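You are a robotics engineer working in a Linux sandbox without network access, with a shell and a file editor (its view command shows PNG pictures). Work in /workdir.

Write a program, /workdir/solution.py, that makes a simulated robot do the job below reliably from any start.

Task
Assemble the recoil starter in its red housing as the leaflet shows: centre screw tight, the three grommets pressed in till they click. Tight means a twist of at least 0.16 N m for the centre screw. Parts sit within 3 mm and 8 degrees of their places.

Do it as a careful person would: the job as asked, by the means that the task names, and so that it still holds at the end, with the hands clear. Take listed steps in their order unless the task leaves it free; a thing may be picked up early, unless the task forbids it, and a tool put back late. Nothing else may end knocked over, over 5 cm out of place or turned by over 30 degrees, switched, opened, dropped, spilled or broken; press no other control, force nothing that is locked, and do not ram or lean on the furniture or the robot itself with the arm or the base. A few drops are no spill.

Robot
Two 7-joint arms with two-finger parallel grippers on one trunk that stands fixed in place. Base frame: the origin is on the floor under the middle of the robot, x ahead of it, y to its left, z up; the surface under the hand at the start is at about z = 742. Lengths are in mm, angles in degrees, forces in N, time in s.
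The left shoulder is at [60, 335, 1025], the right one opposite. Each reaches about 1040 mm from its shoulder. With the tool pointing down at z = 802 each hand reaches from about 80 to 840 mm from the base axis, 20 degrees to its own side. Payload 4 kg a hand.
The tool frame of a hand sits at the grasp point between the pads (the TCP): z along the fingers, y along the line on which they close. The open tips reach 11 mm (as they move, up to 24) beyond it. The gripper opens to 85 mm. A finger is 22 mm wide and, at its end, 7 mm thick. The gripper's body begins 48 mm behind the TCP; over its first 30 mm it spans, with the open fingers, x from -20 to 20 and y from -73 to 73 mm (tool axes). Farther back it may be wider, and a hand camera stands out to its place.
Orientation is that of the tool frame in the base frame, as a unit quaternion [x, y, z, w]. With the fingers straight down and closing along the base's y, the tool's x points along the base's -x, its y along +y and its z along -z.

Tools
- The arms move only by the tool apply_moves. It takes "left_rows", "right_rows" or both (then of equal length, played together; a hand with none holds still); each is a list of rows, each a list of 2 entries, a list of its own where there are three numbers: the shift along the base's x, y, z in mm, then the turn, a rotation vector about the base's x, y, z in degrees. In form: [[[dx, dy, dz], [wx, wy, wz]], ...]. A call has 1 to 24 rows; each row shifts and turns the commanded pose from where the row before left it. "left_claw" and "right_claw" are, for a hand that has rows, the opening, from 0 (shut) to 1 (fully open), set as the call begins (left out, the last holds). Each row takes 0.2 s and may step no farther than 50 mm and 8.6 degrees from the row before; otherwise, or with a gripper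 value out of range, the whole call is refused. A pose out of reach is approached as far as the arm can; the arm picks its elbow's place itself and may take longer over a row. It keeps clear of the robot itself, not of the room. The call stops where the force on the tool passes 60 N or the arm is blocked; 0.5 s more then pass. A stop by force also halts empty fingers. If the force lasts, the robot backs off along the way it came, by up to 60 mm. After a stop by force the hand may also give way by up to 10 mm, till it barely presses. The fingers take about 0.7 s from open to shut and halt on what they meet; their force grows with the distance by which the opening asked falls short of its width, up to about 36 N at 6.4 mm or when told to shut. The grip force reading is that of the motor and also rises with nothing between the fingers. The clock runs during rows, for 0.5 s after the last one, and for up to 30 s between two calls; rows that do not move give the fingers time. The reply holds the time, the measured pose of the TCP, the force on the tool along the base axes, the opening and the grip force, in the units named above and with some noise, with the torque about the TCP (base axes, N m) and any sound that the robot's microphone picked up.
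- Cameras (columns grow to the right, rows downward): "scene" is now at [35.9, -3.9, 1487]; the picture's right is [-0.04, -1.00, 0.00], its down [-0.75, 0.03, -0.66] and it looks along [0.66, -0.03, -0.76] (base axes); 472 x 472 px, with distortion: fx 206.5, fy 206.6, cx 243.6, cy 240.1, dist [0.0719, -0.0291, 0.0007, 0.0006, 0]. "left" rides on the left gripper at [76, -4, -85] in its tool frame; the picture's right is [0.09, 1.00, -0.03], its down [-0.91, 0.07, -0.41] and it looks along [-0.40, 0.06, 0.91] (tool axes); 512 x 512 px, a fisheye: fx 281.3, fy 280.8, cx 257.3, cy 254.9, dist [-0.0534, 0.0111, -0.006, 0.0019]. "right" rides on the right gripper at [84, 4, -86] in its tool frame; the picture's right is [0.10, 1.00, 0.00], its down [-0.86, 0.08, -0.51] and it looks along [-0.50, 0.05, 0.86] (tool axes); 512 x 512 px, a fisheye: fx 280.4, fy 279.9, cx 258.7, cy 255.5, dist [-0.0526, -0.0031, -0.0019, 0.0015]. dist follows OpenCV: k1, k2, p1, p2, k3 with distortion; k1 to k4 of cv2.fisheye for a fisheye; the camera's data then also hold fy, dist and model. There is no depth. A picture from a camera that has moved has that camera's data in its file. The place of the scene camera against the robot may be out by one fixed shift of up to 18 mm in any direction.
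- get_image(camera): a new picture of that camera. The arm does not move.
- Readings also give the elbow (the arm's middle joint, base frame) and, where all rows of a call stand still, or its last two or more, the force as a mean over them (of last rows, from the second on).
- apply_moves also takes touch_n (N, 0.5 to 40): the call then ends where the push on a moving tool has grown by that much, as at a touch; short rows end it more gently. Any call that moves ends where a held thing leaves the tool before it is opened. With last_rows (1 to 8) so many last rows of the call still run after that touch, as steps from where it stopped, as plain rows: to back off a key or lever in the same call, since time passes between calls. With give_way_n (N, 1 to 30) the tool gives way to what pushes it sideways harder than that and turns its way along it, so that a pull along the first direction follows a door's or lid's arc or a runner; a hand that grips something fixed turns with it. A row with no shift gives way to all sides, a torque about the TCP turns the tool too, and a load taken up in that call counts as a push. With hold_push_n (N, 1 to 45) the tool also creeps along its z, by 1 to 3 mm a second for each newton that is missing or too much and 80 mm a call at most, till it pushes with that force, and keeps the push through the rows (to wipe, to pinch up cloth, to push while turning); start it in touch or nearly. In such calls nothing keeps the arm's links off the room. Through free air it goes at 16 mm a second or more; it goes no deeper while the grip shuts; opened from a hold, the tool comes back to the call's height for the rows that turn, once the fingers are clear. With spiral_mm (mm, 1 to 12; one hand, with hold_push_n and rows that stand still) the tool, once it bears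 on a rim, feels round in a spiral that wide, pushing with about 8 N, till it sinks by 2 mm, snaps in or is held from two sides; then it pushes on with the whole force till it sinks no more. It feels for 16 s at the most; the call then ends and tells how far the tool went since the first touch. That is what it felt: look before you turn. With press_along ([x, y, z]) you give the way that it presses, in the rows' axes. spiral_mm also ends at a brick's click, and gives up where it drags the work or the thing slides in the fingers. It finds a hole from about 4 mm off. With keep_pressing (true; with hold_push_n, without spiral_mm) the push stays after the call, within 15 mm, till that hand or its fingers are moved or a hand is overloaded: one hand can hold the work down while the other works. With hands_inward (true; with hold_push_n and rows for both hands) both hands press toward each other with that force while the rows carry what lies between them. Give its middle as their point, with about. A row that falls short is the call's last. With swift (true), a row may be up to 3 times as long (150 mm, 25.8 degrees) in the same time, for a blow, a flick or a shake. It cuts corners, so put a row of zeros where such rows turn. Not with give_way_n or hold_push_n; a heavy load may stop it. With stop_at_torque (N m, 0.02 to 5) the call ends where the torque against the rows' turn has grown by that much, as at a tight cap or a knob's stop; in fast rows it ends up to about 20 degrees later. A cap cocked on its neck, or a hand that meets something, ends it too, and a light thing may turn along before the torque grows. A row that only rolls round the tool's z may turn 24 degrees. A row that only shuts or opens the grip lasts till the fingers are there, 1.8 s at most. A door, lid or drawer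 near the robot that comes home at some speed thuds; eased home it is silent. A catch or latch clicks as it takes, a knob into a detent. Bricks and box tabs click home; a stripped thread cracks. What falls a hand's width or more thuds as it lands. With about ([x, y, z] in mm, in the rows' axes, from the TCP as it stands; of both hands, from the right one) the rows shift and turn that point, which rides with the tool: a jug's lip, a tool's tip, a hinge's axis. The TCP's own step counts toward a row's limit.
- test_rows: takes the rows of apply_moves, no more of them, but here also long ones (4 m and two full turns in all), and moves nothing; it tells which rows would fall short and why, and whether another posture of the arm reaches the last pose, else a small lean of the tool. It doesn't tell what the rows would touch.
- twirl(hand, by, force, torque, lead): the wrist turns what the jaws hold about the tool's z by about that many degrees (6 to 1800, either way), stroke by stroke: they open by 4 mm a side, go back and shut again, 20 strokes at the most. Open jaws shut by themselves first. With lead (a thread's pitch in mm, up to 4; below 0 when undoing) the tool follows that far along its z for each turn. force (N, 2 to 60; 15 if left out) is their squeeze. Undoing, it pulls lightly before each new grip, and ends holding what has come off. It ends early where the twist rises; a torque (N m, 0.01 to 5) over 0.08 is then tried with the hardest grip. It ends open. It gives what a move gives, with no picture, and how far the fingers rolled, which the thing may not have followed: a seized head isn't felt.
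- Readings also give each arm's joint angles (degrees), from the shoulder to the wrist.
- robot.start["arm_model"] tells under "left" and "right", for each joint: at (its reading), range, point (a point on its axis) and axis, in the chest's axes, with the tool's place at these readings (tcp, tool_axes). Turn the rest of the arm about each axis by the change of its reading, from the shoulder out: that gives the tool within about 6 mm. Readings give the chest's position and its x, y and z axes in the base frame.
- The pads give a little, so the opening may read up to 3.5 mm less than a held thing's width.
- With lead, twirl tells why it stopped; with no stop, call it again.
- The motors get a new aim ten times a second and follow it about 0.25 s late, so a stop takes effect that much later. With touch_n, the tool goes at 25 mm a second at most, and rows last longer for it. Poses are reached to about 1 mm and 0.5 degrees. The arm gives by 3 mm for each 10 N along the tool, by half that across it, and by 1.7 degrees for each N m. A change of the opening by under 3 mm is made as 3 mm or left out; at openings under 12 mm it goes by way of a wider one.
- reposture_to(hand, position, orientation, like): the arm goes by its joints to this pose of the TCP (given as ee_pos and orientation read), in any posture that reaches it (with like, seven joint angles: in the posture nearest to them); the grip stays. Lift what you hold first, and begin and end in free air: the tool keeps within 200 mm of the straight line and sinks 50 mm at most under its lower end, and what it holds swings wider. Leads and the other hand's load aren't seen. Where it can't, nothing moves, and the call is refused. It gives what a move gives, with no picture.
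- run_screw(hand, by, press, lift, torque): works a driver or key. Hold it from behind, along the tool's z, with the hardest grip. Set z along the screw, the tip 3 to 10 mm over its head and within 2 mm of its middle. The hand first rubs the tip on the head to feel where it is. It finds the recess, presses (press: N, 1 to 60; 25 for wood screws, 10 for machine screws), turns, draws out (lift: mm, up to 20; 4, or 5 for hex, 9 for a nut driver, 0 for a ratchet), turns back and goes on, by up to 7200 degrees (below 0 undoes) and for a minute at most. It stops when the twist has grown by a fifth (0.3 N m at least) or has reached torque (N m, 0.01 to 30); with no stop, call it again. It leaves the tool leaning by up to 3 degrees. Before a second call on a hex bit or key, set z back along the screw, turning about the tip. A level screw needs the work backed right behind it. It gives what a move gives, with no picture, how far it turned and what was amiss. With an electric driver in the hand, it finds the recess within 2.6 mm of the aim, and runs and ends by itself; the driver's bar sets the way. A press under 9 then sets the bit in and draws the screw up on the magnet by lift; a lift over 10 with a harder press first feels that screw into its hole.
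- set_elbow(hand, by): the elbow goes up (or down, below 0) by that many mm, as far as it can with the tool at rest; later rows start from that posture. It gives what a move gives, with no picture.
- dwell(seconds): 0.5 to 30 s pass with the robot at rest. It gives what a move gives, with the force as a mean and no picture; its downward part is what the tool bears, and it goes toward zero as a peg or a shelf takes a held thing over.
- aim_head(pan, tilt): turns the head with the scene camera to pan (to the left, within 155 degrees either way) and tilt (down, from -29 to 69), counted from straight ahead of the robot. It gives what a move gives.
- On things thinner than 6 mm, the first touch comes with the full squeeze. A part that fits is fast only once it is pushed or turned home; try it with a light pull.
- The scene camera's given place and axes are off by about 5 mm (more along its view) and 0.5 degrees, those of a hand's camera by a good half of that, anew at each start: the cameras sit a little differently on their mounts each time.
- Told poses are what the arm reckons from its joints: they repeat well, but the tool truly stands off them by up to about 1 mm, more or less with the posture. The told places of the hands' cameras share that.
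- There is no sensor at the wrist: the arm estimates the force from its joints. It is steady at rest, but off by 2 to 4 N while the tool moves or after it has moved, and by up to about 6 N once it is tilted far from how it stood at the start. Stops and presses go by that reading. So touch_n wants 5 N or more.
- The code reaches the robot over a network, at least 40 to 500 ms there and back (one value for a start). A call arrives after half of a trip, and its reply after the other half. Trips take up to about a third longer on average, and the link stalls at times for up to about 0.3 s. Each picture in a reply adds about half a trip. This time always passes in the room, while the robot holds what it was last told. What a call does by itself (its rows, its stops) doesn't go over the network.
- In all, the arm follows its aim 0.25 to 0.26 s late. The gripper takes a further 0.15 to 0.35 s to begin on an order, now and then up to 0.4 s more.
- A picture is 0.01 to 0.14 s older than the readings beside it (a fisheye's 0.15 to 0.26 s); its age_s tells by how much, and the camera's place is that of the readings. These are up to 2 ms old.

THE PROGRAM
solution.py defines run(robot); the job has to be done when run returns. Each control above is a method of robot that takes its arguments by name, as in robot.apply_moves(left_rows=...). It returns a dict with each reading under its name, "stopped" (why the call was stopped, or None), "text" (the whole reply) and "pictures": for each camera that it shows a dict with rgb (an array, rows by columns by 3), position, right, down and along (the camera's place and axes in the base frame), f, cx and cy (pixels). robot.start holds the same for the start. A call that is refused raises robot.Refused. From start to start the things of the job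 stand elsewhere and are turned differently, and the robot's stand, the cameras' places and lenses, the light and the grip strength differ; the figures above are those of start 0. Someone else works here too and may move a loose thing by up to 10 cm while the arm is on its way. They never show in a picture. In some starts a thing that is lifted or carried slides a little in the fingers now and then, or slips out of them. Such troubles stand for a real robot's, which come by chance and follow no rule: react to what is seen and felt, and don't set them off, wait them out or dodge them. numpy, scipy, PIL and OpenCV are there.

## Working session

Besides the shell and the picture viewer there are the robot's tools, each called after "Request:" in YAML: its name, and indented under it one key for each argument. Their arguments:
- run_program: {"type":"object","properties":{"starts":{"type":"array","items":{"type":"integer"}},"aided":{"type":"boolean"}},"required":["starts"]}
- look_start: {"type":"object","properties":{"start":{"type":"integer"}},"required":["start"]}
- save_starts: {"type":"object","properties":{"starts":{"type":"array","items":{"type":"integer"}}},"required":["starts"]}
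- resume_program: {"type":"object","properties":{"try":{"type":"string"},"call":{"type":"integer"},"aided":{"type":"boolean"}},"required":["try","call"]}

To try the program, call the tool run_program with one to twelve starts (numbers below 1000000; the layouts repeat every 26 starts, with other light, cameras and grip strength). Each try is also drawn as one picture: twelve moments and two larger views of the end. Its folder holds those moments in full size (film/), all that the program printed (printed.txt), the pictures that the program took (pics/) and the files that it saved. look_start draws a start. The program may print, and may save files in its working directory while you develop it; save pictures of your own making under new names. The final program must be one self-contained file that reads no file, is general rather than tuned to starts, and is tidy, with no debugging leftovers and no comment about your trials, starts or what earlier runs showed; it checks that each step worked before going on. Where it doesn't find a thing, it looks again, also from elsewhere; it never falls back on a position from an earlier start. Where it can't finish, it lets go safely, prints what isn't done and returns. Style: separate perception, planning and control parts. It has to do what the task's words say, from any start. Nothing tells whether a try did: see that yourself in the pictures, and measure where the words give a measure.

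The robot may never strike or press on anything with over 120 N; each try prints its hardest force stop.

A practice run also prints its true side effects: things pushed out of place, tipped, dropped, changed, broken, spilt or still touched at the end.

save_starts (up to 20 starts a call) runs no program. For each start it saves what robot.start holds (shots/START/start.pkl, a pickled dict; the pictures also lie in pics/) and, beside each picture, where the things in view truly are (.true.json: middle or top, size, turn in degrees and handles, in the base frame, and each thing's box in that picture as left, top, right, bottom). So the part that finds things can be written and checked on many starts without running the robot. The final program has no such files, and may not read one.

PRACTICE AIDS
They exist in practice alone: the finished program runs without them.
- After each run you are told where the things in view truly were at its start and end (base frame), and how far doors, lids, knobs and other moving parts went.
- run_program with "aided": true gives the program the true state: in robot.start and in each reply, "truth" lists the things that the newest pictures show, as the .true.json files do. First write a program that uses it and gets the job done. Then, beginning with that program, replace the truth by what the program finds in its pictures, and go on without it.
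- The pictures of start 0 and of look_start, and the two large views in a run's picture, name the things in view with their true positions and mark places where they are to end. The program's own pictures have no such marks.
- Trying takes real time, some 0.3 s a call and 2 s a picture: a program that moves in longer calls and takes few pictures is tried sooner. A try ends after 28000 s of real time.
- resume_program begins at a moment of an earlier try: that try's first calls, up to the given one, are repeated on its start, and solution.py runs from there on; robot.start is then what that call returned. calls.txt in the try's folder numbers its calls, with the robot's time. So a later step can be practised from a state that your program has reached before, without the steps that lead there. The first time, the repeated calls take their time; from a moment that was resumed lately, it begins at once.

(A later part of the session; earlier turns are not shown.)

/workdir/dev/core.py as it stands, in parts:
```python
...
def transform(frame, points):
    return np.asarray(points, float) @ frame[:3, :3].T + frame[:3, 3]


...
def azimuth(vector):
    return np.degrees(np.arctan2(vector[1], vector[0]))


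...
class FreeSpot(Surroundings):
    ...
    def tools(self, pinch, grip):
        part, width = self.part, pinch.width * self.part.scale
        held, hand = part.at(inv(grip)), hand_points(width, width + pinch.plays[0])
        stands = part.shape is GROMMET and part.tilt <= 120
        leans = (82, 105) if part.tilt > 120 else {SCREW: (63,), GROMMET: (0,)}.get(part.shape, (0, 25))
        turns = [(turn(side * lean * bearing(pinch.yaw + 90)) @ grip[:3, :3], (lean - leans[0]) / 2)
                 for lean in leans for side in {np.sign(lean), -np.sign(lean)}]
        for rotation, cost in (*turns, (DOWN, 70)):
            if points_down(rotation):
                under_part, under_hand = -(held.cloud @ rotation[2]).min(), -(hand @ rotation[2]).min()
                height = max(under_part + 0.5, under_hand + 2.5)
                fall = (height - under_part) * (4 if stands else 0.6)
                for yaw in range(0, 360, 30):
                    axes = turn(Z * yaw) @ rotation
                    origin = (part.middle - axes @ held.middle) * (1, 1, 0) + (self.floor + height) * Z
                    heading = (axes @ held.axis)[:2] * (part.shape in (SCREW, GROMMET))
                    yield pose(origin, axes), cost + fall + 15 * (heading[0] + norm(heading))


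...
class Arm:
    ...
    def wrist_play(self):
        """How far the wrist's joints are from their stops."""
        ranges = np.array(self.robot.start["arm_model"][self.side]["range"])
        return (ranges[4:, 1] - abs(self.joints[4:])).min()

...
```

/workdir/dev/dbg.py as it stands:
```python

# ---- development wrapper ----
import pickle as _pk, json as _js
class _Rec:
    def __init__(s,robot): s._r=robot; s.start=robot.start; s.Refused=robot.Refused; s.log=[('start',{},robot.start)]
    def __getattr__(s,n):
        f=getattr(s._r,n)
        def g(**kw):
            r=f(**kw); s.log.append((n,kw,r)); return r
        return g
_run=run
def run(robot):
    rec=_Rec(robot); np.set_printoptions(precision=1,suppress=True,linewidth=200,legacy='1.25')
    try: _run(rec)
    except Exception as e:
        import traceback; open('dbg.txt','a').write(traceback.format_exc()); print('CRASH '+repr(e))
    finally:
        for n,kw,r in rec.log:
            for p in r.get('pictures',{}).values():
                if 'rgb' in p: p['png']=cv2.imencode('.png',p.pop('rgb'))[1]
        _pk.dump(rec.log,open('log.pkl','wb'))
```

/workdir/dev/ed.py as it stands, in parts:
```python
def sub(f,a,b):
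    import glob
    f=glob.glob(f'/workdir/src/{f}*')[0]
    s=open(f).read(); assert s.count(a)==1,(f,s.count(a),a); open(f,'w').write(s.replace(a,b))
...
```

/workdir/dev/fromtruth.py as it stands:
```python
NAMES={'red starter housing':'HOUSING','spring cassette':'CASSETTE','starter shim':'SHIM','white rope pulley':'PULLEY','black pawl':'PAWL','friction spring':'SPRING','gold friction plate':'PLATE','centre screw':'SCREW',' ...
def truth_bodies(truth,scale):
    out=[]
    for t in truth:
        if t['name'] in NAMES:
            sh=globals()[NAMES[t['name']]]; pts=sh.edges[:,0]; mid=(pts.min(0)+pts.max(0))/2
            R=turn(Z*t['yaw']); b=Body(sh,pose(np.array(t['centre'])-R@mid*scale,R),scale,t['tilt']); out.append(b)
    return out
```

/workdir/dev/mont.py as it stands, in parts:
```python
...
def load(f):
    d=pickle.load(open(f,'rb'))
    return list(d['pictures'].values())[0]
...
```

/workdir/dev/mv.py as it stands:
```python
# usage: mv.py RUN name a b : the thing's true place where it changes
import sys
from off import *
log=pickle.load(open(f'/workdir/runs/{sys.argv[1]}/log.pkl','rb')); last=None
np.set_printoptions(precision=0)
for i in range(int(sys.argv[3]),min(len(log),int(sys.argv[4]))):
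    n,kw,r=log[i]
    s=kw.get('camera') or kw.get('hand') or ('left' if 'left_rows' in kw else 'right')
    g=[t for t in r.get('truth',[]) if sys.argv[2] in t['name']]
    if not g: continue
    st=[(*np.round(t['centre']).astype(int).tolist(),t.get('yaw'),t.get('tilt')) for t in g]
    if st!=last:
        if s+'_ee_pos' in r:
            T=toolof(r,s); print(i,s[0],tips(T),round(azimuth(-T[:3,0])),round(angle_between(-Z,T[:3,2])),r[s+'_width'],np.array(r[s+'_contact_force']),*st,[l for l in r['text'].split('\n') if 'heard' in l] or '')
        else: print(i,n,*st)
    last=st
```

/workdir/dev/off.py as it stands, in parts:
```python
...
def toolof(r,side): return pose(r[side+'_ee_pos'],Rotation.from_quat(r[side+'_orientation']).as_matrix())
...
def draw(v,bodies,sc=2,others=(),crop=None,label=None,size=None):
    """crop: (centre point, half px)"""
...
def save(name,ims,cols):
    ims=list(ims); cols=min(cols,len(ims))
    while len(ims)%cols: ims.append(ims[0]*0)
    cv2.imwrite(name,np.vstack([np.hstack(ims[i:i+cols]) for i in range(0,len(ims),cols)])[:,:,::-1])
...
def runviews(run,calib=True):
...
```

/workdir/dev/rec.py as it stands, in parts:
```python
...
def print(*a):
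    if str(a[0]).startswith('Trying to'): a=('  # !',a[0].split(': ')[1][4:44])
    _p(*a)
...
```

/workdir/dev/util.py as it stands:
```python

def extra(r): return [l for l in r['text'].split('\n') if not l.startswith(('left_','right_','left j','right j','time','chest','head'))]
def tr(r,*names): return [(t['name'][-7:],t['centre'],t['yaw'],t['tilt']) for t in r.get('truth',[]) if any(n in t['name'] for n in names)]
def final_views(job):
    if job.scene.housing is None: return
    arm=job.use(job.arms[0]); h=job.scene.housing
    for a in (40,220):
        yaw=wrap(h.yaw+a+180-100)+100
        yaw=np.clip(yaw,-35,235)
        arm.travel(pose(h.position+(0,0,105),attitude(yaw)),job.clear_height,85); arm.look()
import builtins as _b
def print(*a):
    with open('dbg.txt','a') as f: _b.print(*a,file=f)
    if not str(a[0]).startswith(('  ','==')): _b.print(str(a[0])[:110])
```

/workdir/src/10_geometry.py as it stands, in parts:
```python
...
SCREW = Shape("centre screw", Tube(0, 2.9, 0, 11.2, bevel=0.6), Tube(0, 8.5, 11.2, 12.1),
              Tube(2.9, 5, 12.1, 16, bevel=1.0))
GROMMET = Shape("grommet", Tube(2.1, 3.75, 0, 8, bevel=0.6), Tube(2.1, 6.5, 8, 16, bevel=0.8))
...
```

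```bash
cd /workdir && cat > /tmp/a.py <<'E'
from off import *
V,log=runviews('036_start5')
ks=[k for k in V if 535<k<660]
print(ks)
ims=[]
for k in (540,544,546,594,644):
    k=min(V,key=lambda j:abs(j-k)); v=V[k]
    t=[t for t in v.truth if 'driver' in t['name']]
    if t: print(k,transform(inv(v.tool),np.array(t[0]['centre'],float)),{a:b for a,b in t[0].items() if a not in('name','box')})
    ims.append(draw(v,[],sc=1,label=str(k)))
save('/tmp/a.png',ims[:4],2)
E
./py /tmp/a.py
```

```text
[540, 544, 546, 558, 560, 562, 564, 566, 568, 570, 572, 574, 576, 578, 580, 582, 584, 586, 588, 592, 594, 608, 610, 612, 614, 616, 618, 620, 622, 624, 626, 628, 630, 632, 634, 636, 638, 642, 644, 658]
540 [41.48 -0.52 63.23] {'centre': [725.0, 152.0, 758.0], 'size': [204.0, 34.0, 31.0], 'yaw': -101.0, 'tilt': 0, 'foot_top_z': [742.0, 773.0], 'handles': [[737.0, 208.0, 757.0]]}
544 [28.65  1.68 71.99] {'centre': [596.0, 87.0, 921.0], 'size': [204.0, 34.0, 31.0], 'yaw': 167.0, 'tilt': 87, 'foot_top_z': [818.0, 1025.0], 'handles': [[600.0, 87.0, 978.0]]}
546 [28.92  1.67 72.08] {'centre': [584.0, 95.0, 921.0], 'size': [204.0, 34.0, 31.0], 'yaw': -126.0, 'tilt': 88, 'foot_top_z': [818.0, 1025.0], 'handles': [[585.0, 98.0, 978.0]]}
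594 [22.31 -1.96 74.76] {'centre': [591.0, 93.0, 916.0], 'size': [204.0, 34.0, 31.0], 'yaw': -70.0, 'tilt': 83, 'foot_top_z': [812.0, 1020.0], 'handles': [[589.0, 100.0, 972.0]]}
644 [20.47  6.89 73.33] {'centre': [582.0, 94.0, 917.0], 'size': [204.0, 34.0, 31.0], 'yaw': -135.0, 'tilt': 83, 'foot_top_z': [813.0, 1022.0], 'handles': [[589.0, 101.0, 973.0]]}
```

View /tmp/a.png

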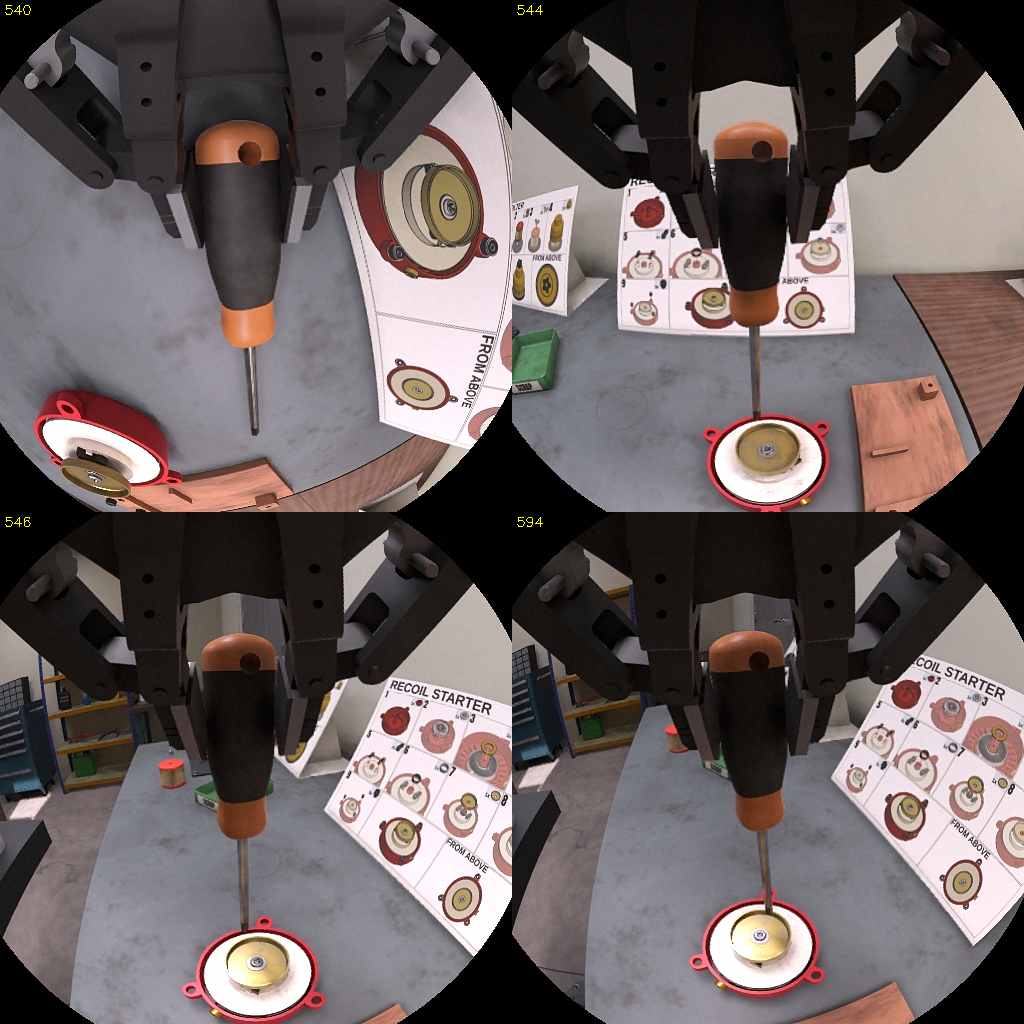

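```bash
cd /workdir && awk '/== fit the centre/{f=1} f' runs/036_start36/dbg.txt | grep -v "^  housing\|^  drive \|stray\|stroke" | cut -c1-130 | sed -n 1,100p
```

```text
== fit the centre screw 315
  see  screw [ 671.8 -112.9  745.9] 1 0 0.31
Trying to fit the centre screw: the centre screw is no longer where it was.
== fit the centre screw 322
  confirm [ 584.3 -119.2  752.6] 180 0.74 0.59 0.93
  see  screw [ 584.3 -119.2  760.3] 180 -180 0.74
  see  screw [ 585.1 -120.   760.4] 178 180 0.58
  grasp right 71.1 [-21. -37. -30.] [-0. 30.  0.] [-6.3 -3.7  1.4] 9 True
  down False [-0.2  0.1 -0.2]
  width -1.1
  in hand 0.31 0.31 [-0.1 -0.1  0.1] [-0.  -0.7  0.4]
  load [ 1.1 -0.3  0. ] [ 0.  -0.8 -1.1] 0.31 4.4
  confirm [466.3  38.6 743.5] 180 0.81 0.77 0.98
  see  screw [466.3  38.6 751.2] 180 -180 0.81
  see  screw [467.4  39.3 751.2] 179 -180 0.53
  grasp left 77.1 [ -7. -45. -10.] [-0. 30.  0.] [-7.2 -1.3  1.4] 9 True
  down False [ 0.1 -0.2 -0.2]
  width -1.1
  in hand 0.29 0.38 [-2.9 -0.  -0.1] [ 0.   9.1 -4.2]
  load [ 0.1 -0.2  0. ] [ 0.  -0.1 -0.8] 0.29 4.4
  confirm [464.4  43.8 743.3] 180 0.81 0.8 0.97
  see  screw [464.4  43.8 750.9] 180 -180 0.81
  see  screw [464.5  44.  751.4] 179 -180 0.52
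  grasp left 81.5 [  1. -44.  -0.] [-0. 30.  0.] [-7.3 -0.   1.4] 9 True
  down False [ 0.5 -0.4 -0.7]
  width -1.1
  in hand 0.31 0.34 [-0.2 -0.1  0. ] [-0.  -2.4  3.9]
  load [-0.  -0.4 -0.1] [ 0.  -1.1 -0.5] 0.31 4.4
  confirm [466.3  39.9 743.2] 180 0.81 0.77 0.96
  see  screw [466.3  39.9 750.8] 180 -180 0.81
  see  screw [466.9  39.9 751.1] 179 -180 0.57
  grasp left 86.4 [  0. -44.   0.] [-0. 30.  0.] [-7.3 -0.   1.4] 9 True
  down False [0.7 0.  1.1]
  width -1.1
  in hand 0.44 0.44 [ 0.  -0.1  0. ] [-0.   0.3  0.9]
  load [-0.1 -0.4  0.1] [-0.   0.9  1.6] 0.44 4.4
  confirm [464.5  41.5 742.9] 180 0.82 0.79 0.96
  see  screw [464.5  41.5 750.6] 180 180 0.82
  see  screw [465.2  41.5 751. ] 179 -180 0.54
  grasp left 91.5 [  0. -44.  -0.] [-0. 30.  0.] [-7.3  0.   1.4] 9 True
  down False [ 0.1 -0.  -0. ]
  width -1.1
  in hand 0.39 0.35 [-0.1  0.   0. ] [ 0.  -1.4 -1.9]
  load [ 0.1 -0.1 -0. ] [ 0.  -0.3 -1.8] 0.39 4.4
  confirm [463.9  43.5 742.9] 180 0.85 0.84 0.98
  see  screw [463.9  43.5 750.6] 180 180 0.85
  see  screw [464.5  43.5 750.8] 179 180 0.54
  grasp left 96.6 [  0. -44.  -0.] [-0. 30.  0.] [-7.3  0.   1.4] 9 True
  down False [-0.  -0.2  0.9]
  width -1.1
  in hand 0.45 0.41 [-0.  -0.1  0. ] [-0.   0.   0.2]
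  load [-0.1 -0.2  0. ] [ 0.   0.2 -0.6] 0.45 4.4
  confirm [467.8  38.2 743.2] 180 0.86 0.82 0.96
  see  screw [467.8  38.2 750.9] 180 -180 0.86
  see  screw [468.4  38.2 751.2] 179 -180 0.52
  grasp left 106.5 [ -7. -43. -10.] [-0. 30.  0.] [-7.2 -1.3  1.4] 9 True
  down False [-0.3 -0.2  0.2]
  width -1.1
  in hand 0.28 0.42 [-0.1  0.1  0. ] [ 0.  -1.2 -3.8]
  load [-0.  -0.1 -0. ] [ 0.  -0.6 -1.1] 0.28 4.4
  confirm [465.5  43.3 742.9] 180 0.8 0.78 0.96
  see  screw [465.5  43.3 750.6] 180 -180 0.8
  see  screw [466.1  43.5 751.1] 179 -180 0.56
  grasp left 136.4 [  0. -44.  -0.] [-0. 30.  0.] [-7.3 -0.   1.4] 9 True
  down False [ 0.   0.  -0.6]
  width -1.1
  in hand 0.38 0.4 [-0.1 -0.   0. ] [ 0. -1. -3.]
  load [-0.1 -0.1 -0.1] [ 0.1 -0.9 -2.1] 0.38 4.4
  confirm [468.3  44.3 743.3] 180 0.82 0.81 0.96
  see  screw [468.3  44.3 751. ] 180 180 0.82
Trying to fit the centre screw: the centre screw cannot be gripped as it lies.
== fit the centre screw 582
  confirm [468.3  44.2 743.3] 180 0.84 0.82 0.96
  see  screw [468.3  44.2 751. ] 180 -180 0.84
  see  screw [468.5  44.1 751.3] 179 -180 0.54
  grasp left 71.4 [  1. -44.  -0.] [-0. 30.  0.] [-7.3  0.   1.4] 9 True
  down False [-0.  -0.1  0.9]
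  width -1.1
  in hand 0.39 0.36 [-0.  -0.   0.1] [-0.   0.5  2.1]
  load [-0.  -0.3  0.1] [-0.1  0.3  2.2] 0.39 4.4
  confirm [464.6  39.2 743.1] 180 0.84 0.82 0.97
  see  screw [464.6  39.1 750.8] 180 -180 0.84
  see  screw [465.1  39.3 751.1] 178 -180 0.59
  grasp left 76.2 [  0. -43.   0.] [-0. 30.  0.] [-7.3 -0.   1.4] 9 True
  down False [-0.5  0.7  0.1]
  width -1.1
  in hand 0.28 0.31 [-0.3 -0.2 -0. ] [-0.  -3.7 -2.4]
  load [ 0.2 -0.3  0. ] [-0.  -0.1  0.4] 0.28 4.4
  confirm [464.3  39.9 743.1] 180 0.83 0.8 0.96
  see  screw [464.3  39.9 750.7] 180 -180 0.83
  see  screw [465.6  39.7 750.4] 179 -180 0.56
  grasp left 81.6 [  0. -44.   0.] [-0. 30.  0.] [-7.3 -0.   1.4] 9 True
  down False [ 0.6 -0.3  0.6]
  width -1.1
  in hand 0.41 0.43 [2.1 0.  0.1] [ 0.  12.7 -2.4]
  load [ 0.2 -0.4  0. ] [-0.1  0.1  1.9] 0.41 4.4
  confirm [466.4  39.6 742.9] 180 0.84 0.8 0.98
  see  screw [466.4  39.6 750.5] 180 -180 0.84
  see  screw [467.1  39.4 751. ] 179 -180 0.58
  grasp left 86.5 [  8. -43.  10.] [-0. 30.  0.] [-7.2  1.3  1.4] 9 True
```

```bash
cd /workdir && sed -n '/== fit the spring cassette/,/== fit the shim/p' runs/036_start6/dbg.txt | head -9| cut -c1-130; ./py dev/mv.py 036_start6 cassette 0 60 | head; sed -n '/== fit the rope/,/== fit the pawl/p' runs/036_start35/dbg.txt | head -9| cut -c1-130; ./py dev/mv.py 036_start35 'rope pul' 0 125 | head
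```

```text
== fit the spring cassette 22
  see ssette [473.2 108.2 734.1] 1 -89 0.4
  grasp left 2.1 [-0.  1.  1.] [ 0. -0. 14.] [-0.  -0.   5.3] 9 False
  down False [ 0.2 -0.5 -0.4]
  width -55.2
Trying to fit the spring cassette: the fingers missed the spring cassette.
== fit the spring cassette 37
  stray (469, 105, 738, 0, 0.05, 0.0, 0.31) (428, 70, 739, 0, 0.74, 0.68, 0.92) (583, 5, 734, 0, 0.08, 0.0, 0.51) (557, 100, 740, 
  confirm [428.4  69.6 738.9] 0 0.79 0.74 0.97
0 r [ 441. -127. 1024.] 0 0 85.3 [0. 0. 0.] (470, 108, 739, -90.0, 0) 
26 l [472. 107. 760.] 1 1 85.3 [ 0. -1.  0.] (426, 70, 739, -91.0, 0) 
== fit the rope pulley 90
  see pulley [664.4 211.9 746.7] 0 -117 0.35
  grasp left 0.1 [-0.  0. 23.] [ 0. -0. 51.] [ 0. -0. 12.] 9 False
  down False [-0.5  0.7  0.2]
  width -52.8
Trying to fit the rope pulley: the fingers missed the rope pulley.
== fit the rope pulley 107
  stray (664, 211, 760, 0, 0.01, 0.0, 0.21) (574, 208, 760, 0, 0.71, 0.7, 0.9) (609, 49, 775, 1, 0.13, 0.0, 0.91) (574, 208, 760, 
  confirm [574.  208.3 760.2] 0 0.69 0.69 0.93
0 r [ 499. -216.  972.] 0 0 85.2 [0. 0. 0.] (665, 212, 760, -116.0, 0) 
94 l [664. 212. 780.] 24 0 85.2 [-2. -1. -1.] (574, 208, 760, -117.0, 0) 
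```

```bash
cd /workdir && awk '/== fit the centre/{f=1} f' runs/036_start36/dbg.txt | grep -v "^  housing\|^  drive \|stray\|stroke\|180\|  down\|  width" | cut -c1-130 | awk '/slipped/{f=1} f' | sed '/== fit grommet 1/q' | tail -62
```

```text
  insert [ 0.1 -0.3 -0.3] True [0.1 0.7 3.9] 0 call 1401
  in hand 0.68 0.71 [-0.3  0.   0.2] [-0.  -0.9 -0.9]
  load [-0.1  0.1  0. ] [-0.  -0.2 -0.4] 0.68 15.6
  insert [ 0.1 -0.1  0.5] True [-0.5 -0.7  3.5] 2 call 1413
  in hand 0.7 0.71 [-0.3  0.   0.2] [-0.  -1.3  0.7]
  load [-0.1 -0.   0. ] [-0.  -0.2 -0.2] 0.7 15.6
  insert [0.  0.1 0. ] True [-0.4  0.3  3.9] 2 call 1425
  in hand 0.71 0.72 [-0.3  0.   0.2] [-0.  -1.1 -0.5]
  load [-0.2  0.   0.1] [-0.  -0.3 -0.2] 0.71 15.6
  insert [ 0.1  0.3 -0.5] True [0.7 0.2 3.8] 0 call 1433
  sits [ 0.  -0.  -0.4] 0.1 0 0.73
== run the screw down 1438
== tighten the screw 1613
  see driver [731.2 -19.4 739.5] 86 89 0.68
  see driver [731.  -19.  738.1] 85 63 0.73
  driver grip [-47.5  -6.2   0. ] 86.62226861670646 79 0.975
  in hand 0.68 0.67 [-0.3 -0.2  0. ] [ 0.  -0.8 -0.3]
  load [ 1.  -2.  -0.5] [ 0.4  0.8 -0.3] 0.68 32.8
Trying to tighten the screw: the screwdriver slipped out of the fingers.
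== tighten the screw 1637
  see driver [726.7 -20.7 739.5] 86 83 0.69
  see driver [726.9 -19.9 736.9] 85 87 0.71
  driver grip [-47.3   1.5   0. ] 77.30027685284674 19 0.974
  in hand 0.72 0.74 [ 0. -0. -0.] [ 0.  0. -0.]
  load [ 1.8 -0.  -1. ] [-0.2  1.   0.1] 0.72 32.8
  in hand 0.61 0.62 [-0.2 -0.  -0. ] [ 0.  -0.6  0.1]
  load [ 0.9  0.3 -0.5] [-0.1  0.7  0.1] 0.61 32.8
  tip True [ 0.1  0.7 -2.9] 82 -48 call 1666
  in hand 0.62 0.62 [-0.2  0.  -0. ] [ 0.  -0.5  0. ]
  load [-0.2  0.1  0.2] [-0.1 -0.1  0.1] 0.62 32.4
  tip True [ 0.4  0.7 -1.8] 82 -48 call 1683
  in hand 0.61 0.62 [-0. -0. -0.] [ 0. -0.  0.]
  load [-0.   0.2  0. ] [-0. -0.  0.] 0.61 32.4
  tip True [ 0.1  0.9 -2. ] 82 -48 call 1705
  in hand 0.58 0.58 [-0.4  0.   0.1] [ 0.  -1.   0.1]
  load [ 0.2  0.3 -0.2] [-0.1  0.1  0.1] 0.58 32.4
  tip True [-0.2 -2.   0.1] 82 -48 call 1721
  in hand 0.55 0.55 [ 0.  0. -0.] [ 0. -0.  0.]
  load [-0.   0.1  0. ] [-0. -0.  0.] 0.55 32.4
  tip True [-0.   0.8 -1.9] 82 -48 call 1737
  in hand 0.59 0.59 [ 0.  0. -0.] [0. 0. 0.]
  load [-0.1  0.  -0. ] [-0. -0.  0.] 0.59 32.4
  tip True [ 1.1 -0.2 -0.6] 82 -48 call 1751
Trying to tighten the screw: the screw does not come tight.
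== tighten the screw 1769
  see driver [724.3 -19.8 740.4] 86 74 0.67
  see driver [724.9 -19.2 738.6] 85 85 0.77
  driver grip [-47.8   2.6   0. ] 76.12993533667023 12 0.973
  in hand 0.69 0.7 [-0. -0.  0.] [-0.  0.  0.]
  load [ 1.7 -0.2 -0.9] [-0.1  0.9  0.1] 0.69 32.8
  in hand 0.57 0.57 [-0.  0.  0.] [-0. -0. -0.]
  load [-0.1  0.4  0.1] [-0.1  0.1  0.1] 0.57 32.8
  in hand 0.61 0.61 [-0.  0.  0.] [-0.  0. -0.]
  load [-0.   0.2  0. ] [-0.1  0.   0. ] 0.61 32.8
  tip True [ 0.   0.8 -2.1] 82 -48 call 1823
  in hand 0.62 0.61 [ 0. -0. -0.] [-0. -0.  0.]
  load [-0.   0.1 -0. ] [-0. -0.  0.] 0.62 32.8
  tip True [ 0.1  0.5 -1.7] 82 -48 call 1841
== put the screwdriver back 1874
  see driver [725.1 -20.3 739.3] 86 81 0.69
  driver off [12.5 -2.6  0.3] 10.891499269633163
== fit grommet 1 1886
```

```bash
cd /workdir && awk '/tip True.*1666/{f=1} f' runs/036_start36/dbg.txt | head -24 | cut -c1-100; cat > /tmp/a.py <<'E'
from off import *
np.set_printoptions(precision=0)
log=pickle.load(open('/workdir/runs/036_start36/log.pkl','rb'))
print(np.array(log[0][2]['arm_model']['left']['range']).T)
for i in [*range(1612,1690,3),*range(1820,1874,3)]:
    n,kw,r=log[i]
    if 'left_joint angles' in r:
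        T=toolof(r,'left'); print(i,np.array(r['left_joint angles']),np.array(r['left_elbow']),T[:3,3],round(azimuth(-T[:3,0])))
E
./py /tmp/a.py; awk '/== fit the centre/{f=1} f' runs/036_start36/dbg.txt | grep -n "^Trying\|insert\|grasp" | tail -16 | cut -c1-120
```

```text
  tip True [ 0.1  0.7 -2.9] 82 -48 call 1666
  in hand 0.62 0.62 [-0.2  0.  -0. ] [ 0.  -0.5  0. ]
  load [-0.2  0.1  0.2] [-0.1 -0.1  0.1] 0.62 32.4
  housing [ 0.1  0.2 -1. ] 0.0 0.78
  tip True [ 0.4  0.7 -1.8] 82 -48 call 1683
  in hand 0.61 0.62 [-0. -0. -0.] [ 0. -0.  0.]
  load [-0.   0.2  0. ] [-0. -0.  0.] 0.61 32.4
  housing [ 0.4 -0.3  0.2] 0.0 0.76
  tip True [ 0.1  0.9 -2. ] 82 -48 call 1705
  in hand 0.58 0.58 [-0.4  0.   0.1] [ 0.  -1.   0.1]
  load [ 0.2  0.3 -0.2] [-0.1  0.1  0.1] 0.58 32.4
  housing [0.2 0.2 0. ] 0.1 0.76
  tip True [-0.2 -2.   0.1] 82 -48 call 1721
  in hand 0.55 0.55 [ 0.  0. -0.] [ 0. -0.  0.]
  load [-0.   0.1  0. ] [-0. -0.  0.] 0.55 32.4
  housing [ 0.1  0.1 -0.1] -0.0 0.78
  tip True [-0.   0.8 -1.9] 82 -48 call 1737
  in hand 0.59 0.59 [ 0.  0. -0.] [0. 0. 0.]
  load [-0.1  0.  -0. ] [-0. -0.  0.] 0.59 32.4
  housing [ 0.3 -0.  -0.1] 0.0 0.77
  tip True [ 1.1 -0.2 -0.6] 82 -48 call 1751
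Trying to tighten the screw: the screw does not come tight.
== tighten the screw 1769
  see driver [724.3 -19.8 740.4] 86 74 0.67
[[-175. -126. -175.    2. -175. -117. -175.]
 [ 175.  126.  175.  145.  175.  117.  175.]]
1612 [  3.  61. -50.  72.  46.  67. 122.] [ 426.  319. 1233.] [588.  73. 808.] 3
1618 [ 13.  69. -50.  26.  46.  93. 148.] [ 443.  251. 1181.] [709.  78. 898.] 0
1624 [-25.  80. -60.  58.  13.  52.  93.] [ 432.  511. 1101.] [728. 150. 793.] 82
1627 [-25.  80. -59.  58.  13.  52.  93.] [ 432.  511. 1102.] [727. 149. 794.] 82
1630 [-25.  81. -59.  58.  13.  52.  94.] [ 433.  512. 1098.] [727. 150. 787.] 82
1636 [-24.  55. -62.  66.  17.  56.  88.] [ 368.  479. 1269.] [698. 134. 994.] 65
1642 [  9.  65. -52.  40.  45.  89. 141.] [ 435.  280. 1210.] [676.  79. 898.] 0
1648 [-16.  85. -59.  35.  13.  73. 102.] [ 460.  453. 1067.] [750. 146. 795.] 72
1651 [-16.  88. -59.  34.  13.  71. 104.] [ 463.  451. 1047.] [750. 146. 762.] 72
1654 [-16.  88. -59.  34.  13.  71. 104.] [ 462.  451. 1047.] [750. 146. 764.] 72
1657 [  3.  32. -43.  92.  54.  48.  88.] [ 277.  326. 1386.] [611.  83. 995.] 28
1660 [ 38.  62. -20.  31.  49. 112.  56.] [ 353.  105. 1225.] [589.  58. 980.] 82
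1663 [ 38.  63. -20.  33.  49. 110.  54.] [ 356.  104. 1220.] [589.  58. 960.] 82
1666 [ 38.  62. -20.  35.  48. 109.  53.] [ 357.  105. 1222.] [587.  59. 952.] 82
1669 [ 38.  62. -19.  35.  48. 109.  53.] [ 356.  104. 1222.] [587.  59. 952.] 82
1672 [ 39.  62. -19.  32.  48. 112.  56.] [ 352.  104. 1227.] [587.  59. 976.] 82
1675 [ 39.  63. -17.  29.  48. 113.  57.] [ 351.   98. 1220.] [588.  57. 980.] 82
1678 [ 39.  63. -18.  33.  47. 110.  54.] [ 354.  101. 1220.] [588.  57. 958.] 82
1681 [ 39.  62. -17.  33.  47. 111.  55.] [ 353.  102. 1222.] [588.  58. 964.] 82
1684 [ 39.  62. -17.  35.  47. 109.  54.] [ 354.  102. 1221.] [588.  59. 953.] 82
1687 [ 39.  63. -17.  34.  47. 110.  54.] [ 355.  100. 1218.] [588.  58. 952.] 82
1820 [ 40.  62. -10.  33.  41. 108.  57.] [ 347.   95. 1223.] [591.  58. 959.] 82
1823 [ 40.  62. -10.  34.  40. 108.  56.] [ 348.   95. 1222.] [591.  59. 952.] 82
1826 [ 40.  62. -10.  33.  40. 108.  56.] [ 348.   94. 1221.] [591.  58. 952.] 82
1829 [ 40.  62.  -9.  30.  41. 110.  59.] [ 346.   94. 1225.] [591.  59. 975.] 82
1835 [ 40.  61.  -8.  33.  39. 108.  58.] [ 344.   94. 1227.] [591.  61. 963.] 82
1838 [ 40.  61.  -8.  34.  39. 107.  57.] [ 344.   95. 1227.] [592.  60. 958.] 82
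1841 [ 40.  61.  -8.  36.  39. 106.  56.] [ 344.   96. 1229.] [590.  60. 953.] 82
1844 [ 40.  62.  -8.  35.  39. 106.  56.] [ 344.   95. 1227.] [591.  60. 953.] 82
1847 [41. 57. -9. 45. 41. 99. 58.] [ 330.  104. 1255.] [590.  60. 953.] 74
1853 [ 40.  45. -13.  71.  50.  78.  63.] [ 290.  144. 1323.] [585.  61. 952.] 50
1859 [ 36.  35. -16.  93.  61.  58.  69.] [ 258.  194. 1370.] [579.  65. 952.] 27
1865 [ 28.  27. -17. 108.  75.  36.  76.] [ 232.  246. 1400.] [576.  71. 950.] 3
1871 [ 14.  24. -18. 115.  85.  11.  93.] [ 223.  295. 1411.] [576.  77. 950.] -21
303:  grasp left 47.8 [-4. -3.  1.] [-0. -3.  0.] [2.6 0.5 5.2] 9 True
312:  grasp left 52.6 [ -4. -33.  -0.] [-29.   5.  81.] [-1.8 -0.3  6.5] 5 False
320:  insert [-0.1  0.1 -0.3] True [ 0.3 -0.1  3.6] 1 call 1373
324:  insert [-0.1 -0.3 -0.5] True [ 0.3 -0.   3.7] 1 call 1389
328:  insert [ 0.1 -0.3 -0.3] True [0.1 0.7 3.9] 0 call 1401
332:  insert [ 0.1 -0.1  0.5] True [-0.5 -0.7  3.5] 2 call 1413
336:  insert [0.  0.1 0. ] True [-0.4  0.3  3.9] 2 call 1425
340:  insert [ 0.1  0.3 -0.5] True [0.7 0.2 3.8] 0 call 1433
379:Trying to tighten the screw: the screwdriver slipped out of the fingers.
412:Trying to tighten the screw: the screw does not come tight.
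464:  grasp right 1.8 [-0. -0. 10.] [ 0.  0. -9.] [0.  0.  9.5] 9 False
472:  insert [ 0.4 -0.1 -0.3] True [0.9 0.6 0.1] 6 call 1917
485:  grasp right 1.4 [ 0. -0.  0.] [0. 0. 0.] [-7.3  0.   9.5] 9 False
493:  insert [-0.1  0.1 -0.8] False [0.6 0.6 0.1] 5 call 1973
507:  grasp right 0.6 [ 0. -0. 30.] [ 0.  0. -0.] [3.6 2.1 9.5] 9 False
515:  insert [-0.1 -0.2 -0.5] True [0.3 0.4 0.2] 9 call 2036
```

```bash
cd /workdir && awk '/== fit the centre/{f=1} f' runs/036_start36/dbg.txt | sed -n 255,320p | grep -v "stray\|confirm\|in hand\|housing" | cut -c1-120; ./py dev/mv.py 036_start36 'centre screw' 0 330;  ./py dev/mv.py 036_start36 'centre screw' 1180 1375 | cut -c1-100
```

```text
== fit the centre screw 1161
  see  screw [475.1  93.3 750.9] 180 180 0.84
  see  screw [476.1  93.5 750.9] 179 180 0.51
  grasp left 71.7 [ 22. -39.  30.] [-0. 30.  0.] [-6.3  3.7  1.4] 9 True
  down False [ 0.4 -0.3 -0.2]
  width -1.1
  load [ 0.1 -0.1 -0.1] [ 0.  -1.2 -0.5] 0.4 4.4
  see  screw [461.1  99.4 750.9] 180 -180 0.84
  see  screw [461.9  99.2 750.9] 179 180 0.56
  grasp left 77.3 [  9. -45.   9.] [-0. 30.  0.] [-7.2  1.3  1.4] 9 True
  down False [ 0.2 -0.2 -0.1]
  width -1.1
  load [-0.2 -0.1  0.1] [-0.   1.2  1. ] 0.48 4.4
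  see  screw [467.3  97.  750.9] 180 180 0.83
  see  screw [468.1  96.9 750.8] 179 180 0.59
  grasp left 81.6 [ 15. -42.  20.] [-0. 30.  0.] [-6.9  2.5  1.4] 9 True
  down False [-0.5  0.8 -0.2]
  width -1.1
  load [ 0.  -0.1 -0.1] [-0.  -0.6  0.1] 0.31 4.4
Trying to fit the centre screw: the centre screw slipped out of the fingers.
== fit the centre screw 1249
  see  screw [517.9  73.2 751.1] 180 180 0.76
  see  screw [518.8  73.3 750. ] 177 180 0.79
  grasp left 61.7 [ 0. -0.  2.] [ 0. -0.  2.] [ 0.6  0.  -1.7] 0 True
  see  screw [504.3  83.6 736.5] 63 -49 0.38
  see  screw [504.6  85.2 738.4] 64 -54 0.56
  grasp left 46.2 [  6.   1. 140.] [-0. -3.  0.] [1.1 0.2 2.5] 9 True
  down False [-0.4 -0.2 -0.2]
  width -0.6
  load [ 0.  -0.1  0. ] [-0.  -0.1 -1. ] 0.46 15.6
  see  screw [483.4  99.8 736.8] 63 172 0.42
  see  screw [483.3  98.9 739. ] 63 167 0.38
  grasp left 47.8 [-4. -3.  1.] [-0. -3.  0.] [2.6 0.5 5.2] 9 True
  down False [ 0.1 -0.6 -0.1]
  width -0.2
  load [ 0.1 -0.1  0.1] [-0.  -0.2 -1.5] 0.37 16.0
  see  screw [484.   98.4 736.9] 63 165 0.45
  see  screw [483.8  98.2 738.7] 63 164 0.41
  grasp left 52.6 [ -4. -33.  -0.] [-29.   5.  81.] [-1.8 -0.3  6.5] 5 False
  down False [0.1 0.5 0.1]
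  width -0.6
  load [ 0.6 -0.3  0.1] [-0.   0.7 -0.7] 0.42 15.6
  load [-1.3  0.2 -0.1] [-0.  -0.7 -0.4] 0.66 15.6
  insert [-0.1  0.1 -0.3] True [ 0.3 -0.1  3.6] 1 call 1373
0 r [ 522. -148.  998.] 0 0 85.2 [0. 0. 0.] (673, -114, 754, -81.0, 0) 
1186 l [482.  97. 750.] 30 44 4.4 [ 0. -2. -1.] (476, 93, 744, -4.0, 180) 
1188 l [482.  97. 770.] 30 44 4.4 [-1. -2. -3.] (475, 93, 765, -4.0, 180) 
1189 l [485.  99. 757.] 0 30 4.4 [-0. -1. -1.] (478, 99, 763, -68.0, 106) 
1190 l [486.  99. 743.] 0 30 4.4 [-1. -0. -0.] (479, 99, 749, -68.0, 106) 
1215 l [469. 100. 750.] 9 46 4.4 [-2. -1. -1.] (461, 99, 744, -13.0, 179) 
1217 l [469. 100. 770.] 9 46 4.4 [-1. -1. -1.] (461, 98, 764, -13.0, 179) 
1218 l [485.  99. 757.] 0 30 4.4 [ 0. -1. -0.] (477, 99, 763, -66.0, 104) 
1219 l [485.  99. 743.] 0 30 4.4 [-0. -0.  1.] (477, 99, 750, -66.0, 104) 
1220 l [485.  99. 743.] 0 30 14.8 [-0. -0.  1.] (468, 97, 744, -6.0, 180) 
1243 l [474. 100. 750.] 20 44 4.4 [-3.  1. -1.] (467, 97, 744, -6.0, 180) 
1245 l [474. 100. 770.] 20 44 4.4 [-1. -1. -0.] (468, 97, 765, -6.0, 180) 
1271 l [519.  73. 751.] 3 0 0.0 [-1. -0.  1.] (518, 73, 744, -45.0, 180) 
1274 l [504.  87. 746.] 3 0 0.0 [-0.  0. -1.] (510, 79, 743, -171.0, 77) 
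1275 l [504.  86. 767.] 3 0 0.0 [-0. -0. -1.] (509, 80, 742, 170.0, 63) 
1300 l [506.  83. 739.] 140 6 15.6 [ 0. -0. -0.] (509, 80, 742, 171.0, 63) 
1302 l [507.  83. 758.] 140 6 15.6 [-2.  1. -0.] (510, 80, 762, 171.0, 63) 
1303 l [481.  99. 768.] 0 3 15.6 [-0. -0. -2.] (477, 99, 771, 24.0, 61) 
1304 l [481.  99. 751.] 0 3 15.6 [-0.  0. -1.] (477, 99, 754, 24.0, 61) 
1305 l [481.  99. 738.] 0 3 15.6 [-1. -1.  2.] (478, 99, 742, 24.0, 62) 
1306 l [481.  99. 738.] 0 3 25.6 [-1. -1.  0.] (478, 99, 742, 31.0, 63) 
1330 l [478.  98. 739.] 1 5 16.0 [-1. -0. -1.] (478, 98, 742, 32.0, 63) 
1332 l [477.  99. 759.] 1 5 16.0 [ 0. -1. -2.] (477, 99, 761, 32.0, 63) 
1333 l [478.  98. 751.] 0 3 16.0 [-2. -2. -0.] (478, 98, 754, 24.0, 63) 
1334 l [478.  98. 739.] 0 3 16.0 [-1. -0.  3.] (478, 98, 742, 24.0, 63) 
1337 l [478.  98. 739.] 0 3 25.6 [-1. -1.  1.] (478, 99, 742, 31.0, 63) 
1360 l [479.  99. 743.] 1 33 15.6 [-2. -2. -0.] (478, 99, 742, 35.0, 62) 
1362 l [480.  99. 764.] 1 33 15.6 [-1. -1. -2.] (478, 98, 762, 35.0, 62) 
1363 l [593. 141. 817.] 81 29 15.6 [-2. -2. -1.] (593, 140, 818, 96.0, 2) 
1365 l [582.  72. 795.] 81 29 15.6 [-3. -1. -1.] (582, 70, 796, 96.0, 2) 
1367 l [582.  71. 795.] 80 30 15.6 [-2. -2. -1.] (582, 69, 797, 96.0, 1) 
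1368 l [582.  71. 789.] 80 30 15.6 [-1.  0. -1.] (582, 69, 790, 96.0, 1) 
1369 l [583.  71. 796.] 80 30 15.6 [-2. -0. -2.] (583, 69, 797, 96.0, 1) 
1370 l [583.  71. 789.] 80 30 15.6 [-2. -0. -1.] (583, 69, 791, 96.0, 1) 
1371 l [583.  71. 796.] 80 30 15.6 [-1. -1. -1.] (583, 69, 797, 96.0, 1) 
1372 l [583.  71. 789.] 80 30 15.6 [-1. -1. -1.] (583, 69, 791, 96.0, 1) 
1373 l [583.  71. 786.] 80 30 15.6 [-3. -1.  0.] (583, 69, 787, 96.0, 1) 
1374 l [584.  71. 796.] 80 30 15.6 [-3. -0.  0.] (584, 69, 797, 96.0, 1) 
```

```bash
cd /workdir && cat dev/rec.py dev/plan.py dev/pl.py; for r in runs/02[0-9]_* runs/03[0-9]_*; do if [ -f $r/dbg.txt ] && grep -q "fit the rope" $r/dbg.txt; then echo -n "$(basename $r): "; grep "^Trying" $r/dbg.txt | sed 's/.*: //' | uniq -c | head -3 | tr -s ' \n' ' ' | cut -c1-150; echo; fi; done | grep -v '^$'
```

```text
class Rec(Job):
    """drop-and-recover harness"""
    def truth(s,shape,near):
        ts=next((x for x in ([t for t in r.get('truth',[]) if shape.name in t['name'] and norm(t['centre']-near)<45] for n,_,r in s.robot.log[::-1][:6] if n=='get_image') if x),None)
        return ts and min(ts,key=lambda t:norm(t['centre']-near))
    def approach(s,step,dc):
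        part,g=super().approach(step,dc); c=(part.cloud.min(0)+part.cloud.max(0))/2; t=s.truth(step.shape,c)
        kind='DRAG' if not g.width else 'TOPPLE' if g.shove is not None else 'ASIDE' if g.detour else 'DIRECT'
        print('  #',len(s.robot.log),kind,*s.scene.tray.local(c).round().astype(int),'tilt',round(part.tilt),'true',t and round(t['tilt']),'err',t and (c-t['centre']).round().astype(int),'s',round(float(part.support),2),'cost',round(g.cost),'w',round(g.width),'lean',round(angle_between(-Z,g.pick[:3,2])))
        return part,g
    def insert(s,step): raise StopIteration
    def find(s,shape):
        keep=s.scene.seated; n=max(i for i,k in enumerate(STACK+MOUNTS) if k.shape is shape)
        class L(list):
            def __len__(q): return n if __import__('sys')._getframe(1).f_code.co_name=='find' else list.__len__(q)
        s.scene.seated=L(keep)
        try: return super().find(shape)
        finally: s.scene.seated=keep
    def get(s,step):
        try: s.bring(step)
        except StopIteration: pass
    def cycle(s,step,first):
        arm=s.arm; rng=s.rng
        if not s.failures and not first:
            spot=s.scene.tray.point((rng.uniform(-35,25),rng.uniform(-30,70),rng.uniform(50,80)))
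            R=turn(rng.uniform(-1,1,3)*(30,30,0))@attitude(rng.uniform(-40,40)+20*arm.reach.sense)
            arm.travel(pose(spot,R)@pose(-24*Z),s.clear_height)
            s.last_seen=arm.held.middle; arm.load=None
            arm.move(shifted(arm.aim,20*bearing(rng.uniform(0,360))+10*Z),step=6,rest=3,opening=arm.width+14)
        s.get(step)
    def go(s,robot,plan):
        import copy
        s.robot=robot; s.rng=np.random.default_rng(int(robot.start['left_ee_pos'][0]*10)+SEED); s.survey(); sc=s.scene
        for step,n in plan:
            extra=sc.parts(step.shape)[1:]
            sc.loose=[replace(b,shape=copy.copy(b.shape)) if b in extra else b for b in sc.loose]
            sc.seated=[]
            if step.base is PULLEY: sc.enter(STACK[2])
            for k in range(n+1):
                ok=s.attempt(step.shape.name,s.cycle,step,k==0); print('  # ->',step.shape.name[-5:],ok)
                if not ok: break
            else:
                b=s.arm.held; s.arm.travel(pose(sc.tray.point((-380+40*len(sc.loose)%120,100,45)),attitude(0)),s.clear_height); s.arm.release(50); s.arm.rise(60)
_p=print
def print(*a):
    if str(a[0]).startswith('Trying to'): a=('  # !',a[0].split(': ')[1][4:44])
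    _p(*a)
def run(robot): Rec(robot).go(robot,PLAN)
SEED=0
PLAN=[(STACK[3],6),(STACK[7],3),(STACK[1],2)]
# synthetic planning test: fallen parts at random spots
from off import *
import core
core.print=lambda *a:None
sc,V,log,marks=survey_scene(sys.argv[1]); rng=np.random.default_rng(int(sys.argv[2])); R=[Reach(log[0][2],s) for s in ('left','right')]
base=list(sc.loose); steps=STACK+MOUNTS
for k,leans in eval(sys.argv[3]):
    step=steps[k]; sc.seated=[]
    for s in steps[:k]: sc.enter(s)
    for lean in leans:
      res=[]; t0=time.time()
      for rep in range(4):
        sc.loose=[b for b in base if b.shape in [s.shape for s in steps[k+1:]]]
        while True:
            spot=sc.tray.point([rng.uniform(-95,80),rng.uniform(-120,120),40]); l=sc.level_under(spot)
            p=resting(step.shape,sc.housing.scale,l+.4,turn(Z*rng.uniform(0,360))@turn(Y*lean)); p=p.moved((spot-p.middle)*(1,1,0))
            if min(o.shape.distance(o.local(p.cloud)).min() for o in sc.bodies())>-.2: break
        sc.loose.append(p); g,r=min(((plan_fitting(r,sc,p,step,35),r) for r in R),key=lambda x:x[0].cost)
        res.append('none' if g.pick is None else f'{g.cost:.0f} drag{norm(g.shove):.0f}' if not g.width else f"{g.cost:.0f}{'D'*g.detour} {[round(angle_between(-Z,t[:3,2])) for t in (g.pick,g.place)]} t{p.carried(g.place@inv(g.pick)).tilt:.0f}")
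      print(step.shape.name,lean,res,round(time.time()-t0),flush=True)
023_start0:  1 the spring cassette does not sit in its place. 1 the fingers missed the pawl. 4 the pawl cannot be gripped as it lies. 
023_start5:  1 the pawl slipped out of the fingers. 5 the pawl cannot be gripped as it lies. 
023_start6:  5 the spring cassette does not sit in its place. 
024_start0:  1 the spring cassette slipped out of the fingers. 4 the spring cassette cannot be gripped as it lies. 
024_start5:  1 the housing has moved. 
024_start6:  1 the friction spring is no longer where it was. 1 the housing has moved. 
026_start0:  1 the housing and the tray were not found. 1 the friction spring is no longer where it was. 2 the screwdriver slipped out of the fingers. 
026_start1: 
026_start2:  1 the screwdriver slipped out of the fingers. 
026_start3:  1 the fingers missed the shim. 1 the shim slipped out of the fingers. 2 the fingers missed the shim. 
026_start4: 
026_start7: 
028_start10: 
028_start11: 
028_start8: 
028_start9: 
030_start10: 
030_start12: 
030_start29: 
030_start8: 
036_start34: 
036_start35:  1 the fingers missed the rope pulley. 
036_start36:  1 the friction plate slipped out of the fingers. 1 the centre screw is no longer where it was. 3 the centre screw cannot be gripped as it lies. 
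036_start37:  2 the centre screw is no longer where it was. 1 the centre screw cannot be gripped as it lies. 7 the centre screw is no longer where it was. 
036_start5:  1 the rope pulley slipped out of the fingers. 1 the screwdriver slipped out of the fingers. 6 the screwdriver is out of reach. 
036_start6:  1 the fingers missed the spring cassette. 
```

```bash
cd /workdir && cp -r src /tmp/src_c6 && cat > /tmp/e.py <<'E'
from ed import *
sub('30','''        leans = (82, 105) if part.tilt > 120 else {SCREW: (63,), GROMMET: (0,)}.get(part.shape, (0, 25))
''','''        leans = {SCREW: (63,), GROMMET: (0,)}.get(part.shape, (0, 25))
        if part.tilt > 120:
            leans = (70, 78) if part.shape is SCREW else (82, 105)
''')
sub('40','''        """How far the wrist's joints are from their stops."""
        ranges = np.array(self.robot.start["arm_model"][self.side]["range"])
        return (ranges[4:, 1] - abs(self.joints[4:])).min()''','''        """How far the wrist's rolling joints are from their stops."""
        ranges = np.array(self.robot.start["arm_model"][self.side]["range"])
        return (ranges[:, 1] - abs(self.joints))[4::2].min()''')
E
./py /tmp/e.py && ./mk.sh dev/util.py dev/dbg.py && ./py dev/pl.py 036_start37 1 "((7,(180,63)),)"; sed -n '/^def tip_reach/,/^class Pads/p' src/10_geometry.py | head -50
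```

```text
centre screw 180 ['82D [60, 42] t78', '61 drag20', '87D [53, 50] t78', '91D [45, 57] t78'] 68
centre screw 63 ['29 [48, 15] t0', '61 drag12', '61 drag12', '38D [3, 3] t63'] 80
def tip_reach(width):
    """How far the fingertips reach beyond the TCP at this opening."""
    return np.sqrt(57.15 ** 2 - (width / 2 - 5.9) ** 2) - 32.9


def hand_boxes(width):
    """Centres and half sizes, in the tool frame, of boxes that hold the hand's +y half."""
    inner, tip = width / 2, tip_reach(width)
    spans = np.array([[(-11, 11), (inner, inner + 7.5), (tip - 37.5, tip)],
                      [(-8, 8), (inner + 6, inner + 13.5), (tip - 40, tip - 9)],
                      [(-20, 20), (inner + 1, inner + 33), (tip - 70, tip - 37)],
                      [(-24, 24), (-1, 64), (-80, -46)]])
    return spans.mean(2), (spans[..., 1] - spans[..., 0]) / 2


@lru_cache(maxsize=None)
def hand_shape(width):
    centres, halves = hand_boxes(width)
    return Shape("hand", *(box(*zip(centre * (1, side, 1) - half, centre * (1, side, 1) + half))
                           for centre, half in zip(centres, halves + 0.5) for side in (1, -1)))


class Pads:
```

```bash
cd /workdir && for r in runs/02[6-9]_* runs/03[0-9]_*; do if [ -f $r/dbg.txt ] && grep -q "tip True" $r/dbg.txt; then echo -n "$(basename $r): "; sed -n '/== tighten/,/== put the/p' $r/dbg.txt | grep "^  load\|^  shift\|^Trying\|^  in hand" | awk '/in hand/{a=$3;b=$4} /load/{printf "%s/%s/%s ", a,b,$NF} /shift/{printf "SHIFT "} /Trying/{printf "T "}' | cut -c1-170; fi; done
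```

```text
026_start0: SHIFT 0.59/0.59/34.6 0.71/0.72/34.6 T SHIFT 0.43/0.43/32.0 T SHIFT 0.65/0.65/32.0 0.65/0.64/30.7 0.6/0.6/30.4 
026_start1: 0.66/0.67/33.3 0.62/0.62/32.8 
026_start2: SHIFT 0.35/0.36/34.4 0.76/0.77/34.0 T SHIFT 0.42/0.53/34.0 0.77/0.77/34.0 0.65/0.66/34.0 
026_start4: 0.77/0.77/35.3 0.66/0.66/35.3 
026_start7: 0.71/0.71/32.3 0.64/0.65/32.3 
036_start34: 0.68/0.7/32.8 0.68/0.68/32.8 
036_start35: 0.71/0.7/31.9 0.62/0.62/31.9 
036_start36: 0.68/0.67/32.8 T 0.72/0.74/32.8 0.61/0.62/32.8 0.62/0.62/32.4 0.61/0.62/32.4 0.58/0.58/32.4 0.55/0.55/32.4 0.59/0.59/32.4 T 0.69/0.7/32.8 0.57/0.57/32.8 0.61/0.61/32.8 0.
036_start5: 0.74/0.73/33.9 0.22/0.47/31.6 0.21/0.36/30.8 0.08/0.22/30.0 T SHIFT T SHIFT T SHIFT T SHIFT T SHIFT T SHIFT T SHIFT 0.66/0.67/30.0 T SHIFT T SHIFT 0.48/0.48/30.0 T 
036_start6: 0.68/0.67/32.3 0.67/0.66/32.3 0.67/0.67/32.3 0.64/0.64/32.3 
```

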